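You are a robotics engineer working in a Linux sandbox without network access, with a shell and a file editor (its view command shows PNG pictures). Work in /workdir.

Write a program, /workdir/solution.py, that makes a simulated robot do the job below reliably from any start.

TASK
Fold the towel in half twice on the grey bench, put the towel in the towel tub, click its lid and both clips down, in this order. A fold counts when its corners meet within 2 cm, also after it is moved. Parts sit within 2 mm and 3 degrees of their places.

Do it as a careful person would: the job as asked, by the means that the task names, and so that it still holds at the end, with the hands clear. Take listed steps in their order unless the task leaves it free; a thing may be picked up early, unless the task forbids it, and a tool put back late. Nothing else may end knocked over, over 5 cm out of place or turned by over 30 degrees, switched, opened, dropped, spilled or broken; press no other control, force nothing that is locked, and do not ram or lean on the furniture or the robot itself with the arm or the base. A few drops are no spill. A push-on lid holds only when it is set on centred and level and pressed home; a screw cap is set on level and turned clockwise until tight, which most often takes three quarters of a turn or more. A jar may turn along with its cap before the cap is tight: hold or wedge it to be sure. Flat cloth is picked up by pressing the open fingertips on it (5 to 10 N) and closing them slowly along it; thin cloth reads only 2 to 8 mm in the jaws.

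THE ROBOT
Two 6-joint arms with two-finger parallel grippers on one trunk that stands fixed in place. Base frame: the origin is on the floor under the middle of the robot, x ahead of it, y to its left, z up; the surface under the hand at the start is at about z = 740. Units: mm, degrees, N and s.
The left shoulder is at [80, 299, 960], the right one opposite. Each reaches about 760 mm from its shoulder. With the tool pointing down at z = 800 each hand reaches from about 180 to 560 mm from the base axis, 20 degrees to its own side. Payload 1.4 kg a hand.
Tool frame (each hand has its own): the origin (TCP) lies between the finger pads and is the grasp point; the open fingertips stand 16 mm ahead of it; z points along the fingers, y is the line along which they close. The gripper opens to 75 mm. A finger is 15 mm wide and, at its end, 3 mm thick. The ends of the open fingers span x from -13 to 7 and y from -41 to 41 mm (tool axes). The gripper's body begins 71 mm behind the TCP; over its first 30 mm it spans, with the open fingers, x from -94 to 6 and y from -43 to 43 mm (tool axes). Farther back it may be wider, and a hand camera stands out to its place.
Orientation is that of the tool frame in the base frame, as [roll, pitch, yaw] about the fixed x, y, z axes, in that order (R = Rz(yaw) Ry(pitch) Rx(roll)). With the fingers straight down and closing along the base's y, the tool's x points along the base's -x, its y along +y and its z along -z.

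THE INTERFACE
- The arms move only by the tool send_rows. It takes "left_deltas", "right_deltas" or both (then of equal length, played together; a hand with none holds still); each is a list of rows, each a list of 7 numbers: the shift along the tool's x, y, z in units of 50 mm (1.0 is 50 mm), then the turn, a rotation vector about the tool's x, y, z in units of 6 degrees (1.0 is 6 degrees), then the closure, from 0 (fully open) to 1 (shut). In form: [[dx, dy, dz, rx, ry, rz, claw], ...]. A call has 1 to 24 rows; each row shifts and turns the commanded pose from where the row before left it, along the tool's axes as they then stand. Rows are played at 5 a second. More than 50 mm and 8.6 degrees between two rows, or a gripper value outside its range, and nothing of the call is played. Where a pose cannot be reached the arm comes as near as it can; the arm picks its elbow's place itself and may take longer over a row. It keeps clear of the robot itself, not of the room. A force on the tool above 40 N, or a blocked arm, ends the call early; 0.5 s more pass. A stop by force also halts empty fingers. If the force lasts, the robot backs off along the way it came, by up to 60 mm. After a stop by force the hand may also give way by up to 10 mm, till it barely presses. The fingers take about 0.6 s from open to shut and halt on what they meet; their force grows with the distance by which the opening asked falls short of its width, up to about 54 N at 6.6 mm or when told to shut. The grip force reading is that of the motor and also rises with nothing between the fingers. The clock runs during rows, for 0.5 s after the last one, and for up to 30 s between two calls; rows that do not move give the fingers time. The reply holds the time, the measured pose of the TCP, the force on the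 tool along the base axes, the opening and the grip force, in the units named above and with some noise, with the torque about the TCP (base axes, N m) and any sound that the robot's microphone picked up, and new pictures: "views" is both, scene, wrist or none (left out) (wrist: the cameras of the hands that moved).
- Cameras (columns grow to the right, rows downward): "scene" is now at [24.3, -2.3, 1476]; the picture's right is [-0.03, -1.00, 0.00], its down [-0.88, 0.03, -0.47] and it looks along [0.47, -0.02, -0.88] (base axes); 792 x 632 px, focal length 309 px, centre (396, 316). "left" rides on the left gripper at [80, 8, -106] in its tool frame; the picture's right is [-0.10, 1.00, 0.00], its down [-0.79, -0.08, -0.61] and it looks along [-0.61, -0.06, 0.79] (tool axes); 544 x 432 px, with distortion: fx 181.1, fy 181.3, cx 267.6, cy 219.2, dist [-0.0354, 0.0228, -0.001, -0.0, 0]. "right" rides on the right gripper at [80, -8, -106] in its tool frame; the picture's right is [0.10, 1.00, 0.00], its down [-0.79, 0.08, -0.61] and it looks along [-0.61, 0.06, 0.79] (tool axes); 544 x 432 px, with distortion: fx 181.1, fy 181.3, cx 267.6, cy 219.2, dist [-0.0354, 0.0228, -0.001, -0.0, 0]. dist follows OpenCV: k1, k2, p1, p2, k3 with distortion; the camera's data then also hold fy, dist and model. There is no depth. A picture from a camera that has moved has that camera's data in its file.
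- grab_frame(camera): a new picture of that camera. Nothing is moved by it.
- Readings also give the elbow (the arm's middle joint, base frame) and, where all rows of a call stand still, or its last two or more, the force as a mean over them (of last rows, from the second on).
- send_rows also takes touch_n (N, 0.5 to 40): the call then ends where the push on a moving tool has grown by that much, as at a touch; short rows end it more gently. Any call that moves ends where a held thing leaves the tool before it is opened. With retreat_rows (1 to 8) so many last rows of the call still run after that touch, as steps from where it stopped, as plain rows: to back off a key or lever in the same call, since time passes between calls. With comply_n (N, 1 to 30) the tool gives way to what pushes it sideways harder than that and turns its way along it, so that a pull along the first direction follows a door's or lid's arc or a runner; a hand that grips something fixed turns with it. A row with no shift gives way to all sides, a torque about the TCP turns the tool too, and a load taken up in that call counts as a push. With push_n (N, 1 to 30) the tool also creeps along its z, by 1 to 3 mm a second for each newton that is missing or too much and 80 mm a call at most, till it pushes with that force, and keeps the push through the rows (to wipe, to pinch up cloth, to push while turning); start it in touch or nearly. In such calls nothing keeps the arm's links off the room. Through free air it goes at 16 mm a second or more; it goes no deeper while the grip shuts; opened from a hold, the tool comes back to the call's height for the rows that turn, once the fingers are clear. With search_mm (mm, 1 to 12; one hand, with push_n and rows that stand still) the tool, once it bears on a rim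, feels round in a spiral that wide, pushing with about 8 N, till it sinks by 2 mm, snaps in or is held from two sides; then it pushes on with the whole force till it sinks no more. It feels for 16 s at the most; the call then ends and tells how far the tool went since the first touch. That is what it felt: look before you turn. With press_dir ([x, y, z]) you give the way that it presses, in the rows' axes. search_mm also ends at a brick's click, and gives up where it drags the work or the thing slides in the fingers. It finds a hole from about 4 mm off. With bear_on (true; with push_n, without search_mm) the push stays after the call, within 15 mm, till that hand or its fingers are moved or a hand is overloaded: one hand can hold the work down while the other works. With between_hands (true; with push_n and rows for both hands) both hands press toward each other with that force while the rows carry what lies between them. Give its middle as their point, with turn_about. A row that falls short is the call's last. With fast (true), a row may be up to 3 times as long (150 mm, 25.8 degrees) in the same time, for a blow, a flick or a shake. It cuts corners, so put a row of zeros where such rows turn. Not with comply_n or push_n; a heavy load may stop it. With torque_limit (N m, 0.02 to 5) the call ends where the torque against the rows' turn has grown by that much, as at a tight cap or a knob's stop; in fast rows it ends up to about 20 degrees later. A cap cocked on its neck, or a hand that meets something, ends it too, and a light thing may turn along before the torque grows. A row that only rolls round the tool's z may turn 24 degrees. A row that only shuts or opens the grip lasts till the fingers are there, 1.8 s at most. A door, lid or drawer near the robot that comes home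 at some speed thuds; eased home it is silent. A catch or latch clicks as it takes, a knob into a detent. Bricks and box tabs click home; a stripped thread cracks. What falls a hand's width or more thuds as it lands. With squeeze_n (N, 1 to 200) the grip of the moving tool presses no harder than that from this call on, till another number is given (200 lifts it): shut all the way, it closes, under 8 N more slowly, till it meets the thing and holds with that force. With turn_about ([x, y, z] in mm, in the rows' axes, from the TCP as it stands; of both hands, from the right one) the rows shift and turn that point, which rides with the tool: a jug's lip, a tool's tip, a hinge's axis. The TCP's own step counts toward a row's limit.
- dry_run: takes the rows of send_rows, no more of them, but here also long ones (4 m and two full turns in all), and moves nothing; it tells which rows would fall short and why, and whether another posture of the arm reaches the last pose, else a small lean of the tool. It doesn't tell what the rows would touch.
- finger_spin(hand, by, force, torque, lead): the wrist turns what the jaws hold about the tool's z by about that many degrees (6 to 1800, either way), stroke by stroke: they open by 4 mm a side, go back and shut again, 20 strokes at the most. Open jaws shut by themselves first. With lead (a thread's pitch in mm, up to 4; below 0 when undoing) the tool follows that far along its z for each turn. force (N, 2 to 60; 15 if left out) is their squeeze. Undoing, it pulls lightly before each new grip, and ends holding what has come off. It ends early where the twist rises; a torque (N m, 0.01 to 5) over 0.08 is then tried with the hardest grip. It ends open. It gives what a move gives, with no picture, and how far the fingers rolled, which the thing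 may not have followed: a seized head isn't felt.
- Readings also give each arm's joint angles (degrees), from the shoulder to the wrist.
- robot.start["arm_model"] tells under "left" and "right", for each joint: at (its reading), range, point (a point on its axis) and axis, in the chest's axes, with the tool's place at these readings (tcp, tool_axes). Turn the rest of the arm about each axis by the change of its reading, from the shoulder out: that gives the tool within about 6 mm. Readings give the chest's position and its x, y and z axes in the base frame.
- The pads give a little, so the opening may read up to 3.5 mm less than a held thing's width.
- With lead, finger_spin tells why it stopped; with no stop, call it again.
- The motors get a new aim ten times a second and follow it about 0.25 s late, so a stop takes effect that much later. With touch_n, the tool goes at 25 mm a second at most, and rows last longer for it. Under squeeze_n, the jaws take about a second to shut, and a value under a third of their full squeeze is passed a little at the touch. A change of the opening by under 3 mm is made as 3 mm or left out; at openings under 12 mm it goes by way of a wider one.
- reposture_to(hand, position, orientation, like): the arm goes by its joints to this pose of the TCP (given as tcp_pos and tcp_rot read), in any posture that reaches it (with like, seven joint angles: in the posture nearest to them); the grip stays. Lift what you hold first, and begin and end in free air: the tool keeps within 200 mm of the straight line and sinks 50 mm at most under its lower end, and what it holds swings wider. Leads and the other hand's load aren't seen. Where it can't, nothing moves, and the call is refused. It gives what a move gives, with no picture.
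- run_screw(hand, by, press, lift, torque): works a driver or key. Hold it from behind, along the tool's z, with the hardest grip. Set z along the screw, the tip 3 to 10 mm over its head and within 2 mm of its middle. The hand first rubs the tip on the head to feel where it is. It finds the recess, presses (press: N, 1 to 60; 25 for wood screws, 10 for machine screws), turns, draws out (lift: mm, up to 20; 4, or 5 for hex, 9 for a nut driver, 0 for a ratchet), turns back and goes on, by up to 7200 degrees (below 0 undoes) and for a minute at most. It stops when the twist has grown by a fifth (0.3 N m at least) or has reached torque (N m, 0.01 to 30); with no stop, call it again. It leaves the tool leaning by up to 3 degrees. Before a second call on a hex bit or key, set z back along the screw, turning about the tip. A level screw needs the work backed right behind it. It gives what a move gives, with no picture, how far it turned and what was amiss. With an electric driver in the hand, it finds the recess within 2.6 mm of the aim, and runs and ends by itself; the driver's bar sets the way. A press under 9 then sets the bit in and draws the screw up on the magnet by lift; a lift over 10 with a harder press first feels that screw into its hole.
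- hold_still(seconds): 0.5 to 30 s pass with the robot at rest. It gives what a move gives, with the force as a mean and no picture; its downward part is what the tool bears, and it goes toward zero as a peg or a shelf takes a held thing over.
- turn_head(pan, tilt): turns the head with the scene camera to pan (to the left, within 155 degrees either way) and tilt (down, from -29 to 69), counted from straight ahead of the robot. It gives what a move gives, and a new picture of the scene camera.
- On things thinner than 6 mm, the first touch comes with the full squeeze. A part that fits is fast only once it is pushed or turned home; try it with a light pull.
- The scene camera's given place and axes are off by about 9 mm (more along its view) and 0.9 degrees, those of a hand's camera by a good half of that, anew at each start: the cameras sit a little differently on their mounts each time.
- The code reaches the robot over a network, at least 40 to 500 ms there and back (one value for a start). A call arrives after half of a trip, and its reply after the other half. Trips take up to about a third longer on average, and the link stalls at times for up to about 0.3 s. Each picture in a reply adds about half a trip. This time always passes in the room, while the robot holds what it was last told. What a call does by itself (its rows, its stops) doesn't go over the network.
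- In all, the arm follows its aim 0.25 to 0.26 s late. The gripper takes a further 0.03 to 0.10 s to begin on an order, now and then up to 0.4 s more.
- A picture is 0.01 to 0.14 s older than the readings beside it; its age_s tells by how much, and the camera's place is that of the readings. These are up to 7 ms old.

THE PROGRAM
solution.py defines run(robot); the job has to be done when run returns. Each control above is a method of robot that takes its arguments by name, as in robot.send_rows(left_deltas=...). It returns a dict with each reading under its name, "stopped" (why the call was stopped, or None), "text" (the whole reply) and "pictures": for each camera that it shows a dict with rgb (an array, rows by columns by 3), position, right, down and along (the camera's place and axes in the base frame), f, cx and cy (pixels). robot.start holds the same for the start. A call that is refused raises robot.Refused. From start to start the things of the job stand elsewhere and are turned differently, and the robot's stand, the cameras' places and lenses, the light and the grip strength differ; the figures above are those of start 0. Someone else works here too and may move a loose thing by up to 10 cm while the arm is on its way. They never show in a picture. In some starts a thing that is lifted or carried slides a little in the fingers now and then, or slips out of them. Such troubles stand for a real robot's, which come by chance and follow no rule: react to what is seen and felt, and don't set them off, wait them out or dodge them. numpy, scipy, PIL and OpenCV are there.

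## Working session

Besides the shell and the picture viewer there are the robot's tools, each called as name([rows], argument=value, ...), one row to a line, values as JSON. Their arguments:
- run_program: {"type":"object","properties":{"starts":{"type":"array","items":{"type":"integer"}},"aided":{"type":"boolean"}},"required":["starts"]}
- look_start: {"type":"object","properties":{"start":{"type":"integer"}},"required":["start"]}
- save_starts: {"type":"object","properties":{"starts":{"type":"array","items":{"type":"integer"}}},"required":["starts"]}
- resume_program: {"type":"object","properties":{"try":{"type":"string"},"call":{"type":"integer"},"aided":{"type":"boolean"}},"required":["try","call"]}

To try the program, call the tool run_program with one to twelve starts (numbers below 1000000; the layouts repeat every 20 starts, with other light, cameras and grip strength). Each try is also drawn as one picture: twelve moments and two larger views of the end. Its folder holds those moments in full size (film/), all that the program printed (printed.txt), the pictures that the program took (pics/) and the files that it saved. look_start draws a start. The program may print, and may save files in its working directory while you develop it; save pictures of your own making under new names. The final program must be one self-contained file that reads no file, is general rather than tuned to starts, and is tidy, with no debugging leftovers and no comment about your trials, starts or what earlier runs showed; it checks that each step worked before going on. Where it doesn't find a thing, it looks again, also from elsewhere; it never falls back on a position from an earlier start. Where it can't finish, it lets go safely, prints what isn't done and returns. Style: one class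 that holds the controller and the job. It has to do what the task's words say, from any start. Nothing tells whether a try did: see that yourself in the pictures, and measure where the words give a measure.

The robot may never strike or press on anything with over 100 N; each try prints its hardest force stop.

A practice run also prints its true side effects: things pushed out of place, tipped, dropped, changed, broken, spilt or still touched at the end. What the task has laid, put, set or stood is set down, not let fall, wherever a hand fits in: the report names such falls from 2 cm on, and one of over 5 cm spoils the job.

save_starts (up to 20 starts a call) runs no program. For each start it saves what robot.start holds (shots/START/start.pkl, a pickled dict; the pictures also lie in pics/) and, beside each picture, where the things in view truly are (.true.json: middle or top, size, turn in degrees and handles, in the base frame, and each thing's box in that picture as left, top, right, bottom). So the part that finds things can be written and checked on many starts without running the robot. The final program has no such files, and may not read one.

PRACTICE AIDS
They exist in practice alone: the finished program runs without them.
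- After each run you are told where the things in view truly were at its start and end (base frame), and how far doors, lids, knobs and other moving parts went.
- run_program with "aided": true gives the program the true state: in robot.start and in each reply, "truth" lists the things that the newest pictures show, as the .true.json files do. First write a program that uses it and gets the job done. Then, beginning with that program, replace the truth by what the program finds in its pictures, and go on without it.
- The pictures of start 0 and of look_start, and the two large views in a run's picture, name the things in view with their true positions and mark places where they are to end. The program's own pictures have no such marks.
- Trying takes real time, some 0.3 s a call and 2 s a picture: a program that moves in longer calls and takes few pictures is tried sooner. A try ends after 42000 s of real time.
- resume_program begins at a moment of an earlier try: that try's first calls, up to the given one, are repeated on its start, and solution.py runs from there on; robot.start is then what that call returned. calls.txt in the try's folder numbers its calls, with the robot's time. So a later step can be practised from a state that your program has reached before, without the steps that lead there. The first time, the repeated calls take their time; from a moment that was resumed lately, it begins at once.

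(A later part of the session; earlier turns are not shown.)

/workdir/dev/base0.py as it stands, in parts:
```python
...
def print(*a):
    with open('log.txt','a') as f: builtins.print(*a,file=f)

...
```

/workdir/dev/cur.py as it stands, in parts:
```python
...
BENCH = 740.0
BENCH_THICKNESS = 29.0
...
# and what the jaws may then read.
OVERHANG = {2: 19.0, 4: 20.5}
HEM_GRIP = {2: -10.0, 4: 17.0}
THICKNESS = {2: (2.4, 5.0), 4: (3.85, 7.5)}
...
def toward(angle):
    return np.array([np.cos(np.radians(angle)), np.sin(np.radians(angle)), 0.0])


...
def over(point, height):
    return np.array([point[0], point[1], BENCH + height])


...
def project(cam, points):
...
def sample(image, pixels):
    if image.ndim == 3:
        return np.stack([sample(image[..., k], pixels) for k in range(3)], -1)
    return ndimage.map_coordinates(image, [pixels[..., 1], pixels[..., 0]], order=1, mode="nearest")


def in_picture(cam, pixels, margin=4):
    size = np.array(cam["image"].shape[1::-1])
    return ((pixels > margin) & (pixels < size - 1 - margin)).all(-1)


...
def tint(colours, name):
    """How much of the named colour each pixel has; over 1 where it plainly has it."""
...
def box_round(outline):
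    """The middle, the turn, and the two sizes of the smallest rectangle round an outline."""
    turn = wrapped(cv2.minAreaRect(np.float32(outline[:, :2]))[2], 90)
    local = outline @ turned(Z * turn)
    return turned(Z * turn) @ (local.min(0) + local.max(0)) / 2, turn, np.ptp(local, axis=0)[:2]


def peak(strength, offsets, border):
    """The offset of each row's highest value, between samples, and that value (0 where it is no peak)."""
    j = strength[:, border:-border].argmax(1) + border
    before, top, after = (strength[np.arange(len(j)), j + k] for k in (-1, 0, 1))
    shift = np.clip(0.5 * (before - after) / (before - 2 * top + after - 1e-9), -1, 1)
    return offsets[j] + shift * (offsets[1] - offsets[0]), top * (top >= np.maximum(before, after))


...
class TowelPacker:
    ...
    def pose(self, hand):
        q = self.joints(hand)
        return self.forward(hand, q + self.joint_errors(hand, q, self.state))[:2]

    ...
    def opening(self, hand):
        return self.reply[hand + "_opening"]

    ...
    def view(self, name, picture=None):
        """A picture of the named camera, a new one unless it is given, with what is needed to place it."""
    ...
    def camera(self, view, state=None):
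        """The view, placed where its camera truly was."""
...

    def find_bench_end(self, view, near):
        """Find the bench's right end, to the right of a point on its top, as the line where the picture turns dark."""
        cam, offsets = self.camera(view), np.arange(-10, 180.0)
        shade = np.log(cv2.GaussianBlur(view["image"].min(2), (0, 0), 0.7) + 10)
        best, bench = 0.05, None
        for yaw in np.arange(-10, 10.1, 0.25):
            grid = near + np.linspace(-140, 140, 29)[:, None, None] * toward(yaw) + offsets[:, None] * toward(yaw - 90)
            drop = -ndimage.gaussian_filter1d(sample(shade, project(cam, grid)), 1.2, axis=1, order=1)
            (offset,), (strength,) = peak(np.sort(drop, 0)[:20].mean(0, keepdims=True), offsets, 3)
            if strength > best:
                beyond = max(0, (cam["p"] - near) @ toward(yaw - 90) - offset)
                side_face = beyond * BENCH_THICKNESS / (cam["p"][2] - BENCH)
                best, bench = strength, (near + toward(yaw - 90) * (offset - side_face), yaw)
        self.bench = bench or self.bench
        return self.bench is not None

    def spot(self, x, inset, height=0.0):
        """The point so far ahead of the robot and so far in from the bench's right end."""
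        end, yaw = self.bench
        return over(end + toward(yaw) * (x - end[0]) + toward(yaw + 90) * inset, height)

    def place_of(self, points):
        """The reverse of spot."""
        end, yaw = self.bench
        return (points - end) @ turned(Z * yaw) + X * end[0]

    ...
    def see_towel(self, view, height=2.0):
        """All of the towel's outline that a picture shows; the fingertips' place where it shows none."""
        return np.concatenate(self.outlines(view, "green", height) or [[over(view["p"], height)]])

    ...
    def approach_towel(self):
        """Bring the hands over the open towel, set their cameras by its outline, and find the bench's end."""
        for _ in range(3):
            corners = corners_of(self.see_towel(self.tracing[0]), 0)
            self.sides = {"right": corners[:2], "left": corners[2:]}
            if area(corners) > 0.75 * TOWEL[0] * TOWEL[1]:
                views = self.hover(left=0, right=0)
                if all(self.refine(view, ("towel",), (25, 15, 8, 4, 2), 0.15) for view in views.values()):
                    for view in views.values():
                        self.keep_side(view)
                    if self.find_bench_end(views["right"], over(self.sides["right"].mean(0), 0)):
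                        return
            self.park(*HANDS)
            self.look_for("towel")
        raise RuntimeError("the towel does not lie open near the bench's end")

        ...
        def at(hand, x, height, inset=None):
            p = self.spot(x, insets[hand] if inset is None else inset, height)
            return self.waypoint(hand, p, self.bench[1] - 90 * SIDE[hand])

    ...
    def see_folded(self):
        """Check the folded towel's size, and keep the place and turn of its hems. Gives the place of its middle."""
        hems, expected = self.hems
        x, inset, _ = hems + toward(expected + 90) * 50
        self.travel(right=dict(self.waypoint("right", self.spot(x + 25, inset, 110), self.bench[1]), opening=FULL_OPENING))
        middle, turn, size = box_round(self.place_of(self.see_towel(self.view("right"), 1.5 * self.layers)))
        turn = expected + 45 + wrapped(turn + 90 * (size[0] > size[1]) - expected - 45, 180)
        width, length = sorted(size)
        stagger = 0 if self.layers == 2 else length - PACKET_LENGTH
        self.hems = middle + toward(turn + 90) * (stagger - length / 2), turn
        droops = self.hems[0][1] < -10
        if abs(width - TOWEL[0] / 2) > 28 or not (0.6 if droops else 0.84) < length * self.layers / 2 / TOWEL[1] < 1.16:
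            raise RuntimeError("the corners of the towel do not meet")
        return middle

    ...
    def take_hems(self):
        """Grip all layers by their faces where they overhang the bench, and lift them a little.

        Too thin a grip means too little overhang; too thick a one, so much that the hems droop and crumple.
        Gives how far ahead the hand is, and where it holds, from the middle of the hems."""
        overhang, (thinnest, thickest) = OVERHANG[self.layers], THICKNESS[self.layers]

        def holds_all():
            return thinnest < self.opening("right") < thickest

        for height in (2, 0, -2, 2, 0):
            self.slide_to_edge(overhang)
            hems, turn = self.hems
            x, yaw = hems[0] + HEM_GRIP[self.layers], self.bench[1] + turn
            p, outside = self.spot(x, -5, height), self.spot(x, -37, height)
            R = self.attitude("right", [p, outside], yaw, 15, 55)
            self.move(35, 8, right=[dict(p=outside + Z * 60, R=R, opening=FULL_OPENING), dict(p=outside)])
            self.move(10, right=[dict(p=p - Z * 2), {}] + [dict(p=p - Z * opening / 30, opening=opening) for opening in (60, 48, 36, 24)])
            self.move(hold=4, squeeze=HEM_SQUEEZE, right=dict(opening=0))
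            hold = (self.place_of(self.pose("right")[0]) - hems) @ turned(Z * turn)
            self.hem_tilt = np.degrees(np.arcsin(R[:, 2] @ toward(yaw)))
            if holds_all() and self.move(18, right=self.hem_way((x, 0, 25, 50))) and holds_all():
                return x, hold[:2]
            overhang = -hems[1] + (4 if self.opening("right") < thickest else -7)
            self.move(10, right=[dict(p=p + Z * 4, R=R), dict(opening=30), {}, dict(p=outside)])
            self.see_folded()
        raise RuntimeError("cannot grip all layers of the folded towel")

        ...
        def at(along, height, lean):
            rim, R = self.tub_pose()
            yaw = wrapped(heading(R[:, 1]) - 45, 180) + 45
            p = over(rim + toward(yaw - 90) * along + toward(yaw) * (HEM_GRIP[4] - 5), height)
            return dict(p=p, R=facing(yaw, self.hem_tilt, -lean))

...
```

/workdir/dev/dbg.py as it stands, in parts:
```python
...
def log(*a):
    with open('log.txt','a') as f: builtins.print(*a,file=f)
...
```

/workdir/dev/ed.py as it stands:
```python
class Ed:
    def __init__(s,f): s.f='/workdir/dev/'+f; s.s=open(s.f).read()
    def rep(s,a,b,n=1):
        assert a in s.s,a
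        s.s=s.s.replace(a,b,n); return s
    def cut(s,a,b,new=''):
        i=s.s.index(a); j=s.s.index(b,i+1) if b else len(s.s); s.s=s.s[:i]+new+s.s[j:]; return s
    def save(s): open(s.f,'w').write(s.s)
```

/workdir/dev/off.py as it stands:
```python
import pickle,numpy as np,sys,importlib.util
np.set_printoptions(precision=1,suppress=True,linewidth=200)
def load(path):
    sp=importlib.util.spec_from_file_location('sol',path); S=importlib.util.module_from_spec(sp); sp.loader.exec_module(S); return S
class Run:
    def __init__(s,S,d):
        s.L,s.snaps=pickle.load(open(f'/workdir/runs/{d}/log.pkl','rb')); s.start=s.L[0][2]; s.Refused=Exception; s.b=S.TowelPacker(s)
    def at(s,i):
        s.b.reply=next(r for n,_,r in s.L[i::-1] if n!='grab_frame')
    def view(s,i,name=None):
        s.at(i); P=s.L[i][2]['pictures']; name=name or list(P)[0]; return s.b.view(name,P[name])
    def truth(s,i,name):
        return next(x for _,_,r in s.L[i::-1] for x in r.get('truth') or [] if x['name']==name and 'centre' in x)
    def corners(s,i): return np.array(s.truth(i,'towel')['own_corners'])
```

```bash
cd /workdir/dev; cat > g1.py <<'E'
# every take_hems attempt: estimated and true overhang, tip against the aim, reading
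import sys,glob,pickle,re
from off import *
S=load('/workdir/dev/cur.py')
for b in sys.argv[1:]:
  for d in sorted(glob.glob(f'/workdir/runs/{b}_start*')):
    R=Run(S,d.split('/')[-1]); B=R.b; txt=open(d+'/log.txt').read()
    ye=[x for x in R.start['truth'] if 'bench' in x['name']]
    ye=(ye[0].get('centre') or ye[0].get('top'))[1]-650 if ye else np.nan
    ls=re.findall(r'#(\d+) .*take_hems .* o([\d.]+)',txt)
    for k,(i,o) in enumerate(ls):
        i=int(i)
        if 22<float(o)<27 and k+1<len(ls):
            j=int(ls[k+1][0]); out=[]
            for n in (i,j):
                B.__dict__.update(pickle.loads(R.snaps[n])); R.at(n)
                out.append(B.place_of(B.pose('right')[0])[1:])
            m=max(n for n in range(i) if R.L[n][0]=='grab_frame' and 'right' in R.L[n][2]['pictures'])
            c=R.corners(m); ov=np.sort(c[:,1])[:4 if B.layers==4 else 4]
            print(d[-3:],i,'L',B.layers,'est %.0f'%-B.hems[0][1],'true',np.round(ye-ov).astype(int),'benchdy %.1f yaw %.1f'%(B.spot(420,0)[1]-ye,B.bench[1]),'tip',out[0],out[1],'read',ls[k+1][1], '<<<' if not S.THICKNESS[B.layers][0]<float(ls[k+1][1])<S.THICKNESS[B.layers][1] else '')
E
python3 g1.py 077 074 2>&1 | cut -c1-150
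```

```text
300 27 L 2 est 17 true [  14   12 -344 -344] benchdy -2.3 yaw -0.5 tip [-6.1  0.1] [-3.3  6.9] read 3.0 
300 62 L 4 est 20 true [21 19 19 17] benchdy -2.3 yaw -0.5 tip [-5.7  0.3] [-3.6  7.9] read 5.5 
301 36 L 2 est 16 true [  15   11 -342 -346] benchdy 0.1 yaw 0.2 tip [-4.8 -1.9] [-0.8  6.6] read 3.1 
301 69 L 4 est 21 true [24 24 21 19] benchdy 0.1 yaw 0.2 tip [-5.5 -0.2] [-1.8  7.8] read 4.8 
302 27 L 2 est 19 true [  18   17 -339 -340] benchdy 6.9 yaw 1.2 tip [-4.8 -0.6] [-0.3  8.1] read 3.1 
302 60 L 4 est 20 true [21 21 21 20] benchdy 6.9 yaw 1.2 tip [-4.7  1.3] [-1.6  8.7] read 4.8 
305 25 L 2 est 21 true [  20   20 -337 -338] benchdy -4.0 yaw -0.8 tip [-5.7 -0.5] [-6.4  0.9] read 2.6 
305 54 L 4 est 22 true [19 19 18 14] benchdy -4.0 yaw -0.8 tip [-5.7  2.2] [-4.   4.9] read 4.8 
306 25 L 2 est 17 true [  16   14 -341 -342] benchdy -3.9 yaw -0.8 tip [-5.1 -0.4] [0.1 9.8] read 2.8 
306 54 L 4 est 18 true [20 18 18 18] benchdy -3.9 yaw -0.8 tip [-5.   0.8] [-2.8  9. ] read 5.6 
307 29 L 2 est 18 true [  18   17 -339 -340] benchdy -4.5 yaw -1.2 tip [-7.2 -0.7] [-6.1  2.5] read 2.8 
307 59 L 4 est 20 true [20 20 20 17] benchdy -4.5 yaw -1.2 tip [-6.7  1. ] [-3.7  9.3] read 5.0 
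309 29 L 2 est 18 true [  14   12 -342 -345] benchdy 6.6 yaw 1.8 tip [-3.9 -2.7] [-1.   3.5] read 2.8 
309 58 L 4 est 17 true [20 18 11  8] benchdy 6.6 yaw 1.8 tip [-4.1 -1.8] [-0.1  7.3] read 4.6 
311 29 L 2 est 17 true [  13   13 -342 -344] benchdy 1.7 yaw 0.5 tip [-3.5 -1.8] [-0.5  5.9] read 3.2 
311 64 L 4 est 20 true [18 18 16 16] benchdy 1.7 yaw 0.5 tip [-3.7 -0.1] [0.1 9.3] read 4.8 
312 28 L 2 est 21 true [  11    9 -347 -347] benchdy -9.7 yaw -1.8 tip [-2.9 -3.6] [-6.7  0.1] read 4.1 
312 61 L 4 est 21 true [18 16 15  8] benchdy -9.7 yaw -1.8 tip [-3.2 -4.3] [-6.5 -2.2] read 9.6 <<<
312 71 L 4 est 13 true [ 8  7  6 -2] benchdy -9.7 yaw -1.8 tip [-3.1 -6.3] [-5.6 -3.2] read 12.6 <<<
312 81 L 4 est 6 true [ 2  1  0 -8] benchdy -9.7 yaw -1.8 tip [-3.2 -6.4] [-6.1 -3.6] read 12.6 <<<
312 91 L 4 est 1 true [ -2  -2  -3 -11] benchdy -9.7 yaw -1.8 tip [-3.4 -4.9] [-7.  -1.9] read 9.2 <<<
312 101 L 4 est -6 true [ -8  -9 -10 -17] benchdy -9.7 yaw -1.8 tip [-4.1 -4.9] [-6.2 -6.8] read 12.9 <<<
313 64 L 2 est 19 true [  14    8 -345 -350] benchdy -1.0 yaw -0.5 tip [-5.1 -3.8] [-2.3  4.9] read 2.9 
313 97 L 4 est 20 true [21 20 19 16] benchdy -1.0 yaw -0.5 tip [-3.3 -3.2] [-4.2  0.8] read 6.5 
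316 27 L 2 est 19 true [  19   19 -337 -338] benchdy -7.1 yaw -1.0 tip [-4.7 -1.8] [-2.9  2.1] read 2.9 
316 56 L 4 est 19 true [19 18 18 16] benchdy -7.1 yaw -1.0 tip [-4.4 -0.7] [-2.2  6. ] read 4.7 
282 25 L 2 est 16 true [  15   14 -343 -343] benchdy 5.7 yaw 0.5 tip [-3.4 -0.9] [0.1 9. ] read 3.1 
282 58 L 4 est 22 true [23 22 22 21] benchdy 5.7 yaw 0.5 tip [-5.3  0.9] [-3.1  4.6] read 14.8 <<<
282 68 L 4 est 14 true [17 17 16 14] benchdy 5.7 yaw 0.5 tip [-3.1  0. ] [0.7 9.6] read 4.8 
283 27 L 2 est 22 true [  17   14 -340 -341] benchdy 4.3 yaw 1.2 tip [-5.4  1.1] [-2.3  8.8] read 2.9 
283 56 L 4 est 22 true [22 20 19 18] benchdy 4.3 yaw 1.2 tip [-6.2  1.3] [-3.9  9.7] read 4.9 
284 247 L 2 est 20 true [  20   20 -332 -335] benchdy -3.9 yaw -0.8 tip [-3.8 -2.6] [-1.8  6.2] read 3.0 
284 280 L 4 est 22 true [23 18 17 16] benchdy -3.9 yaw -0.8 tip [-3.7 -2.7] [-2.4  0.8] read 15.8 <<<
284 290 L 4 est 13 true [16 13 10 10] benchdy -3.9 yaw -0.8 tip [-3.  -1.9] [-3.3  3.7] read 7.0 
287 31 L 2 est 18 true [  16   15 -340 -344] benchdy -2.6 yaw -1.2 tip [-4.6 -1.5] [-1.1  7.6] read 2.9 
287 64 L 4 est 20 true [25 22 21 20] benchdy -2.6 yaw -1.2 tip [-4.8  1.6] [-1.9  8.5] read 4.8 
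289 64 L 2 est 17 true [  13   11 -345 -346] benchdy 6.3 yaw 0.8 tip [-4.6 -0.1] [-3.2  2.1] read 2.8 
290 36 L 2 est 19 true [  17   15 -340 -342] benchdy -5.6 yaw -0.5 tip [-5.6 -1.1] [-4.2  6.3] read 2.9 
290 65 L 4 est 22 true [19 18 16 13] benchdy -5.6 yaw -0.5 tip [-5.4 -0.4] [-2.6  7.1] read 4.7 
293 27 L 2 est 22 true [  20   19 -337 -338] benchdy -6.8 yaw -1.2 tip [-7.1 -0.5] [-6.   2.5] read 2.9 
293 60 L 4 est 19 true [17 17 11 11] benchdy -6.8 yaw -1.2 tip [-6.2  0.5] [-3.9  5.1] read 4.7 
294 27 L 2 est 19 true [  15   14 -342 -342] benchdy 0.4 yaw -0.5 tip [-5.2 -1. ] [-3.   5.7] read 3.1 
294 56 L 4 est 22 true [19 18 17 16] benchdy 0.4 yaw -0.5 tip [-5.8  0.5] [-3.9  7.9] read 4.8 
295 31 L 2 est 19 true [  17   13 -339 -341] benchdy -8.8 yaw -1.0 tip [-5.8 -3.5] [-4.3  2. ] read 2.8 
295 60 L 4 est 20 true [18 18 14 11] benchdy -8.8 yaw -1.0 tip [-5.5 -1.6] [-2.7  6.3] read 4.7 
297 25 L 2 est 21 true [  20   18 -338 -339] benchdy -9.1 yaw -1.0 tip [-5.8 -2.9] [-0.5  6.3] read 3.1 
297 54 L 4 est 18 true [19 18 17 15] benchdy -9.1 yaw -1.0 tip [-4.8 -0.5] [-2.3  6.6] read 5.3 
298 41 L 2 est 19 true [  16   14 -341 -342] benchdy -5.3 yaw 0.0 tip [-5.1 -0.2] [-3.   3.4] read 2.8 
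298 70 L 4 est 22 true [20 20 14 12] benchdy -5.3 yaw 0.0 tip [-4.9  0.1] [-3.3  5.6] read 4.8 
299 27 L 2 est 22 true [  19   17 -337 -339] benchdy -5.6 yaw -0.8 tip [-4.7 -1.6] [-1.8  4.5] read 3.1 
299 56 L 4 est 19 true [18 17 16 16] benchdy -5.6 yaw -0.8 tip [-5.   0.4] [-3.9  6.9] read 4.8 
```

```bash
cd /workdir/dev; python3 pm.py 2 - 1.3 077/312:5,54 077/308:5 077/313:90 2>&1 | tail -3; grep -n "find_bench_end\|refine (right\|refine (left (towel" ../runs/077_start312/log.txt | head; head -20 ../runs/077_start308/log.txt | cut -c1-200; cat pm.py
```

```text
5:    refine (right (lid towel) 0.87)(347 231 -0.00 -0.01 0.00 87)
7:    refine (left (towel) 0.49)
8:    refine (right (towel) 0.60)
11:    find_bench_end ((335 -307 740) -1.8)
#1 t4 r4 park  l(260 558 242) e2 o75.1 r(260 -558 242) e3 o75.1 | d 281 295 353 351 x456 c0(268 -286 743) c3(269 67 741) top 764 tub(602 266 769 -3.0 0) lid(334 210 750 -97 0) clips 100 100
    refine (scene (lid) 0.83)(335 220 0.00 -0.00 -0.00 83)
    refine (scene (tub) 0.90)(600 276 -2.7)
    refine (left (lid towel) 0.75)(334 206 -0.00 -0.00 0.00 82)
    refine (right (lid towel) 0.83)(338 211 0.00 -0.01 -0.00 83)
#3 t10 r10 hover  l(420 21.3 55) e5 o39.2 r(412 -247 54) e3 o38.0 | 
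    refine (left (towel) 0.48)
    refine (right (towel) 0.53)
    see_side (left 289)
    see_side (right 281)
    find_bench_end None
#6 t16 r15 park  l(258 561 237) e3 o39.2 r(259 -558 240) e2 o38.0 | 
#8 t22 r20 hover  l(419 22.2 53) e3 o39.2 r(414 -246 53) e3 o38.0 | 
    refine (left (towel) 0.48)
    refine (right (towel) 0.54)
    see_side (left 289)
    see_side (right 281)
    find_bench_end None
#11 t27 r24 park  l(259 556 239) e4 o39.2 r(260 -560 242) e2 o38.0 | 
#13 t33 r28 hover  l(422 22.1 55) e4 o39.2 r(417 -245 53) e3 o38.0 | 
# montage by call index: pm.py cols crop(l,t,r,b|-) scale run:idx[,idx..] ...   idx may be "name+k": k-th picture after ...
import sys,pickle,numpy as np
from PIL import Image,ImageDraw
cols=int(sys.argv[1]); crop=None if sys.argv[2]=='-' else tuple(map(int,sys.argv[2].split(','))); sc=float(sys.argv[3]); ims=[]
for a in sys.argv[4:]:
    r,ix=a.split(':'); b,s=r.split('/'); L=pickle.load(open(f'/workdir/runs/{b}_start{s}/log.pkl','rb'))[0]
    for i in map(int,ix.split(',')):
        while not L[i][2].get('pictures'): i+=1
        n,p=list(L[i][2]['pictures'].items())[0]; im=Image.fromarray(np.uint8(p['rgb']))
        if n=='scene': im=im.crop((210,170,560,448)).resize((544,432),Image.BICUBIC)
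        if crop: im=im.crop(crop) if n!='scene' else im.resize((crop[2]-crop[0],crop[3]-crop[1]))
        im=im.resize((int(im.width*sc),int(im.height*sc)),Image.BICUBIC); ImageDraw.Draw(im).text((3,3),f'{s} #{i} {n}',fill='red'); ims.append(im)
w,h=ims[0].size; W=Image.new('RGB',(w*cols,h*((len(ims)+cols-1)//cols)))
for i,im in enumerate(ims): W.paste(im,(i%cols*w,i//cols*h))
W.save('/workdir/pics/z.png')
```

View /workdir/pics/z.png

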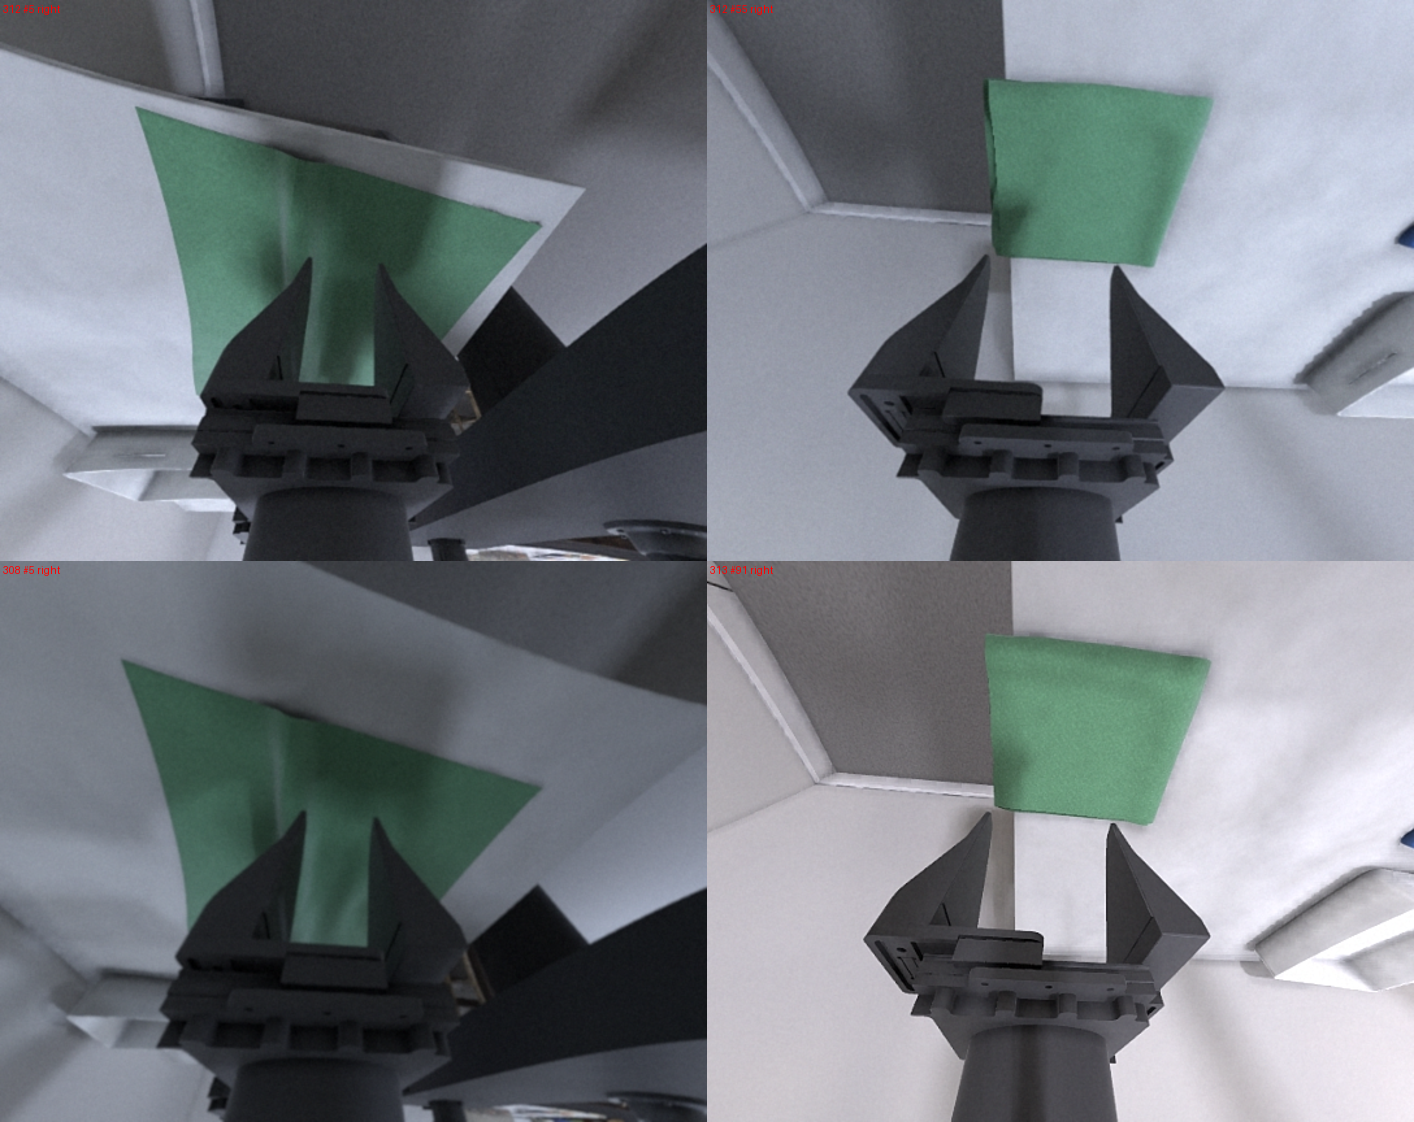

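```bash
cd /workdir/dev; cat > g2.py <<'E'
# bench end from the scene, hover and folded views
import sys,glob,pickle,re
from off import *
S=load('/workdir/dev/cur.py'); globals().update({k:v for k,v in vars(S).items() if not k.startswith('__')})
def fbe(self, view, near, offsets, yaws, side=True):
    cam = self.camera(view)
    shade = np.log(cv2.GaussianBlur(view["image"].min(2), (0, 0), 0.7) + 10)
    bare = np.float32(cv2.dilate(tint(cv2.GaussianBlur(view["image"], (0, 0), 0.8), "green"), np.ones((7, 7))) < 1)
    best, bench = 0.0, None
    for yaw in yaws:
        grid = near + np.linspace(-150, 200, 71)[:, None, None] * toward(yaw) + offsets[:, None] * toward(yaw - 90)
        pixels = project(cam, grid)
        drop = -ndimage.gaussian_filter1d(sample(shade, pixels), 1.2, axis=1, order=1) * sample(bare, pixels) * in_picture(cam, pixels)
        (offset,), (strength,) = peak(np.sqrt(drop.clip(0)).mean(0, keepdims=True), offsets, 3)
        if strength > best:
            beyond = max(0, (cam["p"] - near) @ toward(yaw - 90) - offset)
            side_face = beyond * BENCH_THICKNESS / (cam["p"][2] - BENCH)
            best, bench = strength, (near + toward(yaw - 90) * (offset - side_face), yaw)
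    return bench,best
def yat(b,x=410): return b[0][1]+np.tan(np.radians(b[1]))*(x-b[0][0])
if __name__=='__main__':
 for b in sys.argv[1:]:
  for d in sorted(glob.glob(f'/workdir/runs/{b}_start*')):
    R=Run(S,d.split('/')[-1]); B=R.b; txt=open(d+'/log.txt').read()
    ye=[x for x in R.start['truth'] if 'bench' in x['name']]
    ye=(ye[0].get('centre') or ye[0].get('top'))[1]-650
    ks=sorted(R.snaps); B.__dict__.update(pickle.loads(R.snaps[ks[2]]))
    isc=next(i for i,l in enumerate(R.L) if l[0]=='grab_frame' and 'scene' in l[2]['pictures'])
    ih=next(i for i,l in enumerate(R.L) if l[0]=='grab_frame' and 'right' in l[2]['pictures'])
    near=over(B.sides['right'].mean(0),0); o=d[-3:]+' old %5.1f %4.1f'%((yat(B.bench)-ye,B.bench[1]) if B.bench else (np.nan,np.nan))
    for tag,i in (('sc',isc),('hov',ih)):
        bb,st=fbe(B,R.view(i),near,np.arange(-10,180.0),np.arange(-10,10.1,0.5)); o+=' | %s %5.1f %4.1f %.2f'%(tag,yat(bb)-ye,bb[1],st)
    o+=' |'
    for i in [int(i) for i in re.findall(r'#(\d+) .*see_folded',txt)][:4]:
        B.__dict__.update(pickle.loads(R.snaps[i])); v=R.view(i+1)
        bb,st=fbe(B,v,B.spot(410,0),np.arange(-20,20.1),B.bench[1]+np.arange(-4,4.1,0.25)); o+=' [%5.1f %4.1f %.2f]'%(yat(bb)-ye,bb[1],st)
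    print(o)
E
time python3 g2.py 077 074 2>&1 | cut -c1-170
```

```text
300 old  -2.2 -0.5 | sc  -3.6  0.0 0.19 | hov  -2.5  0.0 0.29 | [ -5.0  0.0 0.15] [ -4.2 -0.2 0.11] [ -3.4  0.2 0.14]
301 old   0.1  0.2 | sc   0.8  0.5 0.27 | hov   0.7  0.0 0.33 | [ -1.7  0.0 0.13] [  0.2  0.0 0.10] [ -0.1  0.0 0.13] [ -0.9  0.0 0.14]
302 old   6.7  1.2 | sc   7.0  1.5 0.27 | hov   7.6  1.0 0.32 | [  4.5  1.2 0.10] [  4.6  1.8 0.11] [  6.0  1.5 0.11] [  4.6  1.5 0.10]
305 old  -3.8 -0.8 | sc  -4.2 -0.5 0.44 | hov  -3.3 -0.5 0.40 | [ -5.6 -0.8 0.19] [ -2.2 -0.5 0.16] [ -4.0 -0.8 0.19]
306 old  -3.8 -0.8 | sc  -4.1  0.0 0.22 | hov  -3.6 -0.5 0.33 | [ -3.5 -0.5 0.13] [ -4.6 -1.0 0.13] [ -2.8 -0.2 0.15]
307 old  -4.2 -1.2 | sc  -4.8 -0.5 0.28 | hov  -4.1 -1.0 0.33 | [ -5.0 -1.0 0.14] [ -4.2 -1.2 0.13] [ -4.2 -1.2 0.14] [ -3.6 -1.0 0.14]
308 old   nan  nan | sc   0.3  1.5 0.14 | hov  -2.1  0.0 0.18 |
309 old   6.3  1.8 | sc   4.5  2.0 0.41 | hov   6.9  2.0 0.37 | [  3.5  1.8 0.17] [  3.9  2.0 0.18] [  4.8  2.0 0.18]
311 old   1.7  0.5 | sc   0.5  1.0 0.24 | hov   1.3  1.0 0.38 | [ -0.5  0.5 0.14] [  0.7  1.0 0.14] [  0.9  1.0 0.15]
312 old  -9.4 -1.8 | sc  -9.5 -1.0 0.32 | hov  -9.7 -1.5 0.34 | [-16.6 -1.5 0.15] [-11.2 -2.0 0.13] [-14.8 -1.2 0.15] [-16.1 -1.2 0.15]
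313 old  -0.9 -0.5 | sc  -1.6 -0.5 0.31 | hov  -0.9  0.0 0.29 | [ -4.7 -0.5 0.15] [ -1.9 -0.2 0.13] [ -4.0 -0.2 0.16] [ -4.8 -0.2 0.16]
316 old  -6.9 -1.0 | sc  -7.4 -0.5 0.22 | hov  -6.6 -1.0 0.35 | [ -8.0 -1.2 0.12] [ -5.9 -0.5 0.10] [ -6.9 -1.0 0.13]
282 old   5.7  0.5 | sc   5.3  1.0 0.33 | hov   6.7  1.0 0.36 | [  4.8  0.5 0.14] [  4.4  1.0 0.13] [  5.8  0.8 0.15] [  4.7  0.8 0.15]
283 old   4.1  1.2 | sc   2.5  1.5 0.24 | hov   4.1  1.5 0.44 | [  1.0  1.2 0.16] [  2.3  1.2 0.17] [  2.3  1.2 0.16]
284 old  -3.8 -0.8 | sc  -3.4 -0.5 0.34 | hov  -3.6 -0.5 0.34 | [ -7.0 -0.8 0.16] [ -6.1 -0.8 0.16] [ -4.9 -0.5 0.15] [ -5.7 -0.2 0.16]
287 old  -2.4 -1.2 | sc  -2.1 -0.5 0.24 | hov  -2.4 -1.0 0.32 | [ -3.5 -1.0 0.13] [ -3.2 -1.0 0.12] [ -2.1 -1.0 0.12] [ -2.4 -1.0 0.13]
289 old   6.2  0.8 | sc   4.8  1.0 0.35 | hov   7.6  1.0 0.36 | [  3.4  0.8 0.17] [  4.7  1.2 0.17] [  4.4  1.2 0.17]
290 old  -5.5 -0.5 | sc  -8.7 -1.0 0.11 | hov  -5.4 -0.5 0.38 | [ -9.9 -0.8 0.13] [ -7.3 -1.0 0.14] [ -8.3 -0.5 0.14]
293 old  -6.6 -1.2 | sc  -7.5 -1.0 0.34 | hov  -6.3 -1.0 0.35 | [-10.6 -1.0 0.18] [ -8.0 -1.0 0.16] [ -9.0 -1.0 0.18] [-10.3 -1.0 0.17]
294 old   0.5 -0.5 | sc   0.2  0.5 0.23 | hov   0.9  0.0 0.34 | [ -3.6 -0.2 0.13] [ -1.6  0.0 0.13] [ -2.6  0.0 0.13]
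295 old  -8.6 -1.0 | sc  -8.5 -1.0 0.30 | hov  -7.8 -1.0 0.42 | [-10.8 -1.2 0.13] [ -8.3 -1.0 0.15] [-10.0 -0.8 0.13]
297 old  -8.9 -1.0 | sc  -8.8 -0.5 0.28 | hov  -9.2 -1.0 0.30 | [-12.8 -1.2 0.15] [-10.2 -1.0 0.15] [-11.0 -0.8 0.16]
298 old  -5.3  0.0 | sc  -5.8  0.0 0.39 | hov  -5.5  0.5 0.43 | [ -9.0  0.0 0.18] [ -6.3 -0.2 0.23] [ -7.4  0.2 0.17]
299 old  -5.4 -0.8 | sc  -6.5 -1.0 0.37 | hov  -5.0 -0.5 0.37 | [-10.1 -1.0 0.18] [ -7.6 -1.0 0.17] [ -8.6 -0.8 0.18]
real	0m9.650s
user	0m8.610s
sys	0m1.095s
```

```bash
cd /workdir/dev; cat > e78.py <<'E'
from ed import Ed
e=Ed('job.py')
e.cut('    def find_bench_end(self, view, near):','    def spot(self, x, inset','''    def find_bench_end(self, view, near, reach):
        """Find the bench's right end, within reach of a point on its top, as the longest line where the picture darkens."""
        cam, offsets = self.camera(view), np.arange(-10.0, reach)
        soft = cv2.GaussianBlur(view["image"], (0, 0), 0.7)
        shade, bare = np.log(soft.min(2) + 10), np.float32(cv2.dilate(tint(soft, "green"), np.ones((7, 7))) < 1)
        best, bench = 0.07, None
        for yaw in np.arange(-10, 10.1, 0.25):
            grid = near + np.arange(-150, 200, 5)[:, None, None] * toward(yaw) + offsets[:, None] * toward(yaw - 90)
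            pixels = project(cam, grid)
            drop = -ndimage.gaussian_filter1d(sample(shade, pixels), 1.2, axis=1, order=1)
            votes = np.sqrt(drop.clip(0)) * sample(bare, pixels) * in_picture(cam, pixels)
            (offset,), (strength,) = peak(votes.mean(0, keepdims=True), offsets, 3)
            if strength > best:
                beyond = max(0, (cam["p"] - near) @ toward(yaw - 90) - offset)
                side_face = beyond * BENCH_THICKNESS / (cam["p"][2] - BENCH)
                best, bench = strength, (near + toward(yaw - 90) * (offset - side_face), yaw)
        self.bench = bench or self.bench
        return bench is not None

''')
e.rep('''                    if self.find_bench_end(views["right"], over(self.sides["right"].mean(0), 0)):
''','''                    near = over(self.sides["right"].mean(0), 0)
                    if any(self.find_bench_end(view, near, 180) for view in (views["right"], self.tracing[0])):
''')
e.rep('''        middle, turn, size = box_round(self.place_of(self.see_towel(self.view("right"), 1.5 * self.layers)))
''','''        view = self.view("right")
        self.find_bench_end(view, self.spot(x, 8), 27)
        middle, turn, size = box_round(self.place_of(self.see_towel(view, 1.5 * self.layers)))
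''')
e.rep('''        Too thin a grip means too little overhang; too thick a one, so much that the hems droop and crumple.
''','''        Too thin a grip means too little overhang; too thick a one, crumpled hems or the bench's edge in the jaws.
''')
e.rep('''        overhang, (thinnest, thickest) = OVERHANG[self.layers], THICKNESS[self.layers]
''','''        overhang, inset, (thinnest, thickest) = OVERHANG[self.layers], -4.5, THICKNESS[self.layers]
''')
e.rep('self.spot(x, -5, height), self.spot(x, -37, height)','self.spot(x, inset, height), self.spot(x, -37, height)')
e.rep('''            overhang = -hems[1] + (4 if self.opening("right") < thickest else -7)
''','''            overhang, inset = np.add((-hems[1], inset), (4, 0.5) if self.opening("right") < thickest else (-4, -3))
''')
e.save()
e=Ed('core.py'); e.rep('OVERHANG = {2: 19.0, 4: 20.5}','OVERHANG = {2: 17.5, 4: 19.5}'); e.save()
E
python3 e78.py; cat core.py job.py > cur.py; grep -n "OVERHANG" job.py
cat > g3.py <<'E'
import sys,glob,pickle,re
from off import *
S=load('/workdir/dev/cur.py'); globals().update({k:v for k,v in vars(S).items() if not k.startswith('__')})
def yat(b,x=410): return b[0][1]+np.tan(np.radians(b[1]))*(x-b[0][0])
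for b in sys.argv[1:]:
  for d in sorted(glob.glob(f'/workdir/runs/{b}_start*')):
   try:
    R=Run(S,d.split('/')[-1]); B=R.b; txt=open(d+'/log.txt').read()
    ks=sorted(R.snaps); B.__dict__.update(pickle.loads(R.snaps[ks[2]])); old=B.bench
    isc=next(i for i,l in enumerate(R.L) if l[0]=='grab_frame' and 'scene' in l[2]['pictures'])
    ih=next(i for i,l in enumerate(R.L) if l[0]=='grab_frame' and 'right' in l[2]['pictures'])
    near=over(B.sides['right'].mean(0),0); o=d[-4:]
    def f(v,*a):
        ok=B.find_bench_end(v,*a); return ' [%4.1f %4.1f]'%(yat(B.bench)-yat(old),B.bench[1]-old[1]) if ok else ' [NONE]'
    for i in (isc,ih): o+=f(R.view(i),near,180)
    o+=' |'
    for i in [int(i) for i in re.findall(r'#(\d+) .*see_folded',txt)][:5]:
        B.__dict__.update(pickle.loads(R.snaps[i])); o+=f(R.view(i+1),B.spot(B.hems[0][0],8),27)
    print(o)
   except Exception as e: print(d,repr(e)[:60])
E
time python3 g3.py 053 052 048 2>&1 | cut -c1-170
```

```text
285:        insets = {"right": self.insets["right"] + 4 - OVERHANG[2]}
299:        self.layers, self.hems = 2, (np.array([start + 110, -OVERHANG[2], 0]), 0)
349:        overhang, inset, (thinnest, thickest) = OVERHANG[self.layers], -4.5, THICKNESS[self.layers]
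412:            self.slide_folded(middle, (middle[0], PACKET_LENGTH / 2 - OVERHANG[4]), 10 + turn / 2, 10 - turn / 2)
413:            self.hems = np.array([middle[0], -OVERHANG[4], 0]), 0
493:        self.slide_to_edge(OVERHANG[4])
t240 [-0.4  0.5] [ 0.1  0.2] | [-3.7  0.2] [-3.0  0.0] [-2.3  0.2]
t241 [-0.9  0.5] [ 0.7 -0.2] | [-2.8  0.0] [-2.0  0.2] [-1.7  0.2]
t242 [ 1.2  0.5] [ 0.9  0.5] |
t244 [-0.3  0.2] [-0.0  0.2] | [-3.2 -0.2] [-2.1 -0.5] [-1.9  0.2] [-3.2  0.0]
t245 [-0.9  0.8] [ 0.1  0.0] | [-2.4  0.2] [-0.7  1.0] [-1.0  0.5]
t246 [-0.8  0.2] [ 0.4  0.2] | [ 0.0 -0.2] [ 0.9 -0.2] [ 0.5  0.0] [ 1.8  0.0] [ 0.3 -0.2]
t247 [-0.5  0.8] [ 0.1  0.2] | [-15.8 -7.0] [-15.2 -7.8] [-1.0  0.8] [-16.7 -8.8]
t249 [-1.6  0.5] [ 0.5  0.2] | [-2.9  0.2] [-1.4  0.5] [-1.2  0.5]
t250 [-1.8 -0.2] [-0.3  0.0] | [-4.3 -0.5] [-4.6 -0.2] [-3.9 -0.2] [-3.8  0.0] [-2.8 -1.0]
/workdir/runs/053_start253 IndexError('list index out of range')
t258 [-0.2  0.0] [ 0.9  0.0] | [-1.0 -0.2] [-0.2 -0.2] [-0.0  0.0] [-1.0  0.0]
t259 [-0.6  0.0] [ 0.4  0.2] | [-4.6 -0.2] [-1.0 -0.2] [-2.9  0.0]
t222 [-0.5  0.5] [ 0.6 -0.2] | [-1.2  0.5] [-0.1  0.2] [-3.0  0.5] [-0.0  0.8] [-17.7 -9.0]
t223 [ 0.5  0.0] [ 0.7  0.2] | [-15.1 -8.5] [-0.6  0.2] [ 0.4  0.2]
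t224 [-0.1  0.2] [-0.5  0.2] | [-3.2  0.0] [-1.1  0.0] [-2.1  0.2]
t225 [-0.7  0.5] [ 0.5  0.2] | [-5.0  0.0] [-2.3  0.2] [-3.3  0.2] [-4.6  0.0]
t226 [-0.1  0.0] [ 0.4  0.0] | [-1.9 -0.2] [-1.9 -0.2] [-1.1  0.0] [-0.2  0.0] [-1.9 -0.2]
t227 [-0.4  0.2] [ 0.0  0.2] | [-0.7 -0.2] [ 0.8  0.2] [ 0.7  0.0] [-0.9 -0.2]
t230 [-1.0  0.2] [ 0.2  0.2] | [-16.2 -8.8] [-1.3 -0.2] [-3.4  0.0]
t233 [ 0.2  0.2] [ 0.3  0.2] | [-4.9  0.0] [-4.4  0.0] [-1.8  0.0] [-3.7  0.2] [-4.4  0.0]
t234 [ 0.0  0.5] [ 0.2  0.2] | [-3.0  0.2] [-1.2  0.0] [-1.7  0.2]
t236 [-0.8  0.0] [ 0.2  0.0] | [-2.4 -0.5] [ 1.5 -0.5] [-1.2 -0.2]
t237 [ 0.1  0.2] [-0.3  0.0] | [-4.2 -0.2] [-1.1 -0.8] [-2.5  0.0]
t238 [-0.3  0.2] [-0.2  0.2] | [-2.2  0.0] [-0.7  0.0] [-1.3  0.2]
t200 [-0.4  0.8] [ 0.6  0.0] | [-2.1  0.5] [-1.6  0.5] [-1.0  0.5]
t201 [-1.1  0.8] [ 0.7  0.2] | [-2.0  0.5] [-1.9  0.5] [-0.9  0.5] [-2.3  0.5]
t202 [ 0.4  0.2] [ 0.6  0.0] | [-16.6 -9.8] [-1.7  0.2] [ 0.3  0.2]
t203 [-1.6  0.5] [-0.2  0.5] | [-15.8 -8.2] [-0.9  0.2] [-1.8  1.2] [-16.8 -9.8] [-12.8 -7.2]
t205 [-0.8  0.2] [ 0.9  0.2] | [-1.1  0.0] [ 0.9  0.0] [ 0.4  0.2]
t208 [ 0.5  0.5] [-0.1  0.5] | [-3.3  0.0] [-1.1  0.5] [-2.7  0.5]
t209 [-2.1  0.8] [ 0.6  0.5] | [-2.3  0.5] [-2.4  0.5] [-1.4  0.8] [-1.1  0.8] [-2.7  0.5]
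t211 [-0.0  0.2] [ 0.6  0.2] | [-1.4 -0.2] [-1.6 -0.2] [ 0.2  0.0]
t212 [-0.4  0.0] [ 0.3 -0.5] | [-7.0 -0.2] [-3.2 -1.2] [-6.0  0.0] [-7.2 -0.2]
t215 [-1.8  0.8] [-1.3  0.5] | [-4.5  0.5] [-1.5  0.5] [-2.7  0.8]
t217 [-0.1  0.2] [ 0.3  0.2] | [-2.6  0.0] [ 0.5 -0.2] [-1.2  0.0]
t219 [-0.9  0.2] [-0.2  0.0] | [-16.2 -8.5] [-0.1 -0.2] [-1.8  0.2]
real	0m20.944s
user	0m19.283s
sys	0m1.783s
```

```bash
cd /workdir/dev; for r in 053_start247 048_start202 048_start203 052_start223; do grep -m1 -o "^#[0-9]* .*see_folded" ../runs/$r/log.txt | cut -c1-4; done; python3 pm.py 4 - 0.9 053/247:$(grep -m1 -o "^#[0-9]* .*see_folded" ../runs/053_start247/log.txt | cut -d' ' -f1 | tr -d '#') 048/202:$(grep -m1 -o "^#[0-9]* .*see_folded" ../runs/048_start202/log.txt | cut -d' ' -f1 | tr -d '#') 048/203:$(grep -m1 -o "^#[0-9]* .*see_folded" ../runs/048_start203/log.txt | cut -d' ' -f1 | tr -d '#') 052/223:$(grep -m1 -o "^#[0-9]* .*see_folded" ../runs/052_start223/log.txt | cut -d' ' -f1 | tr -d '#')
```

```text
#27 
#24 
#32 
#24 
```

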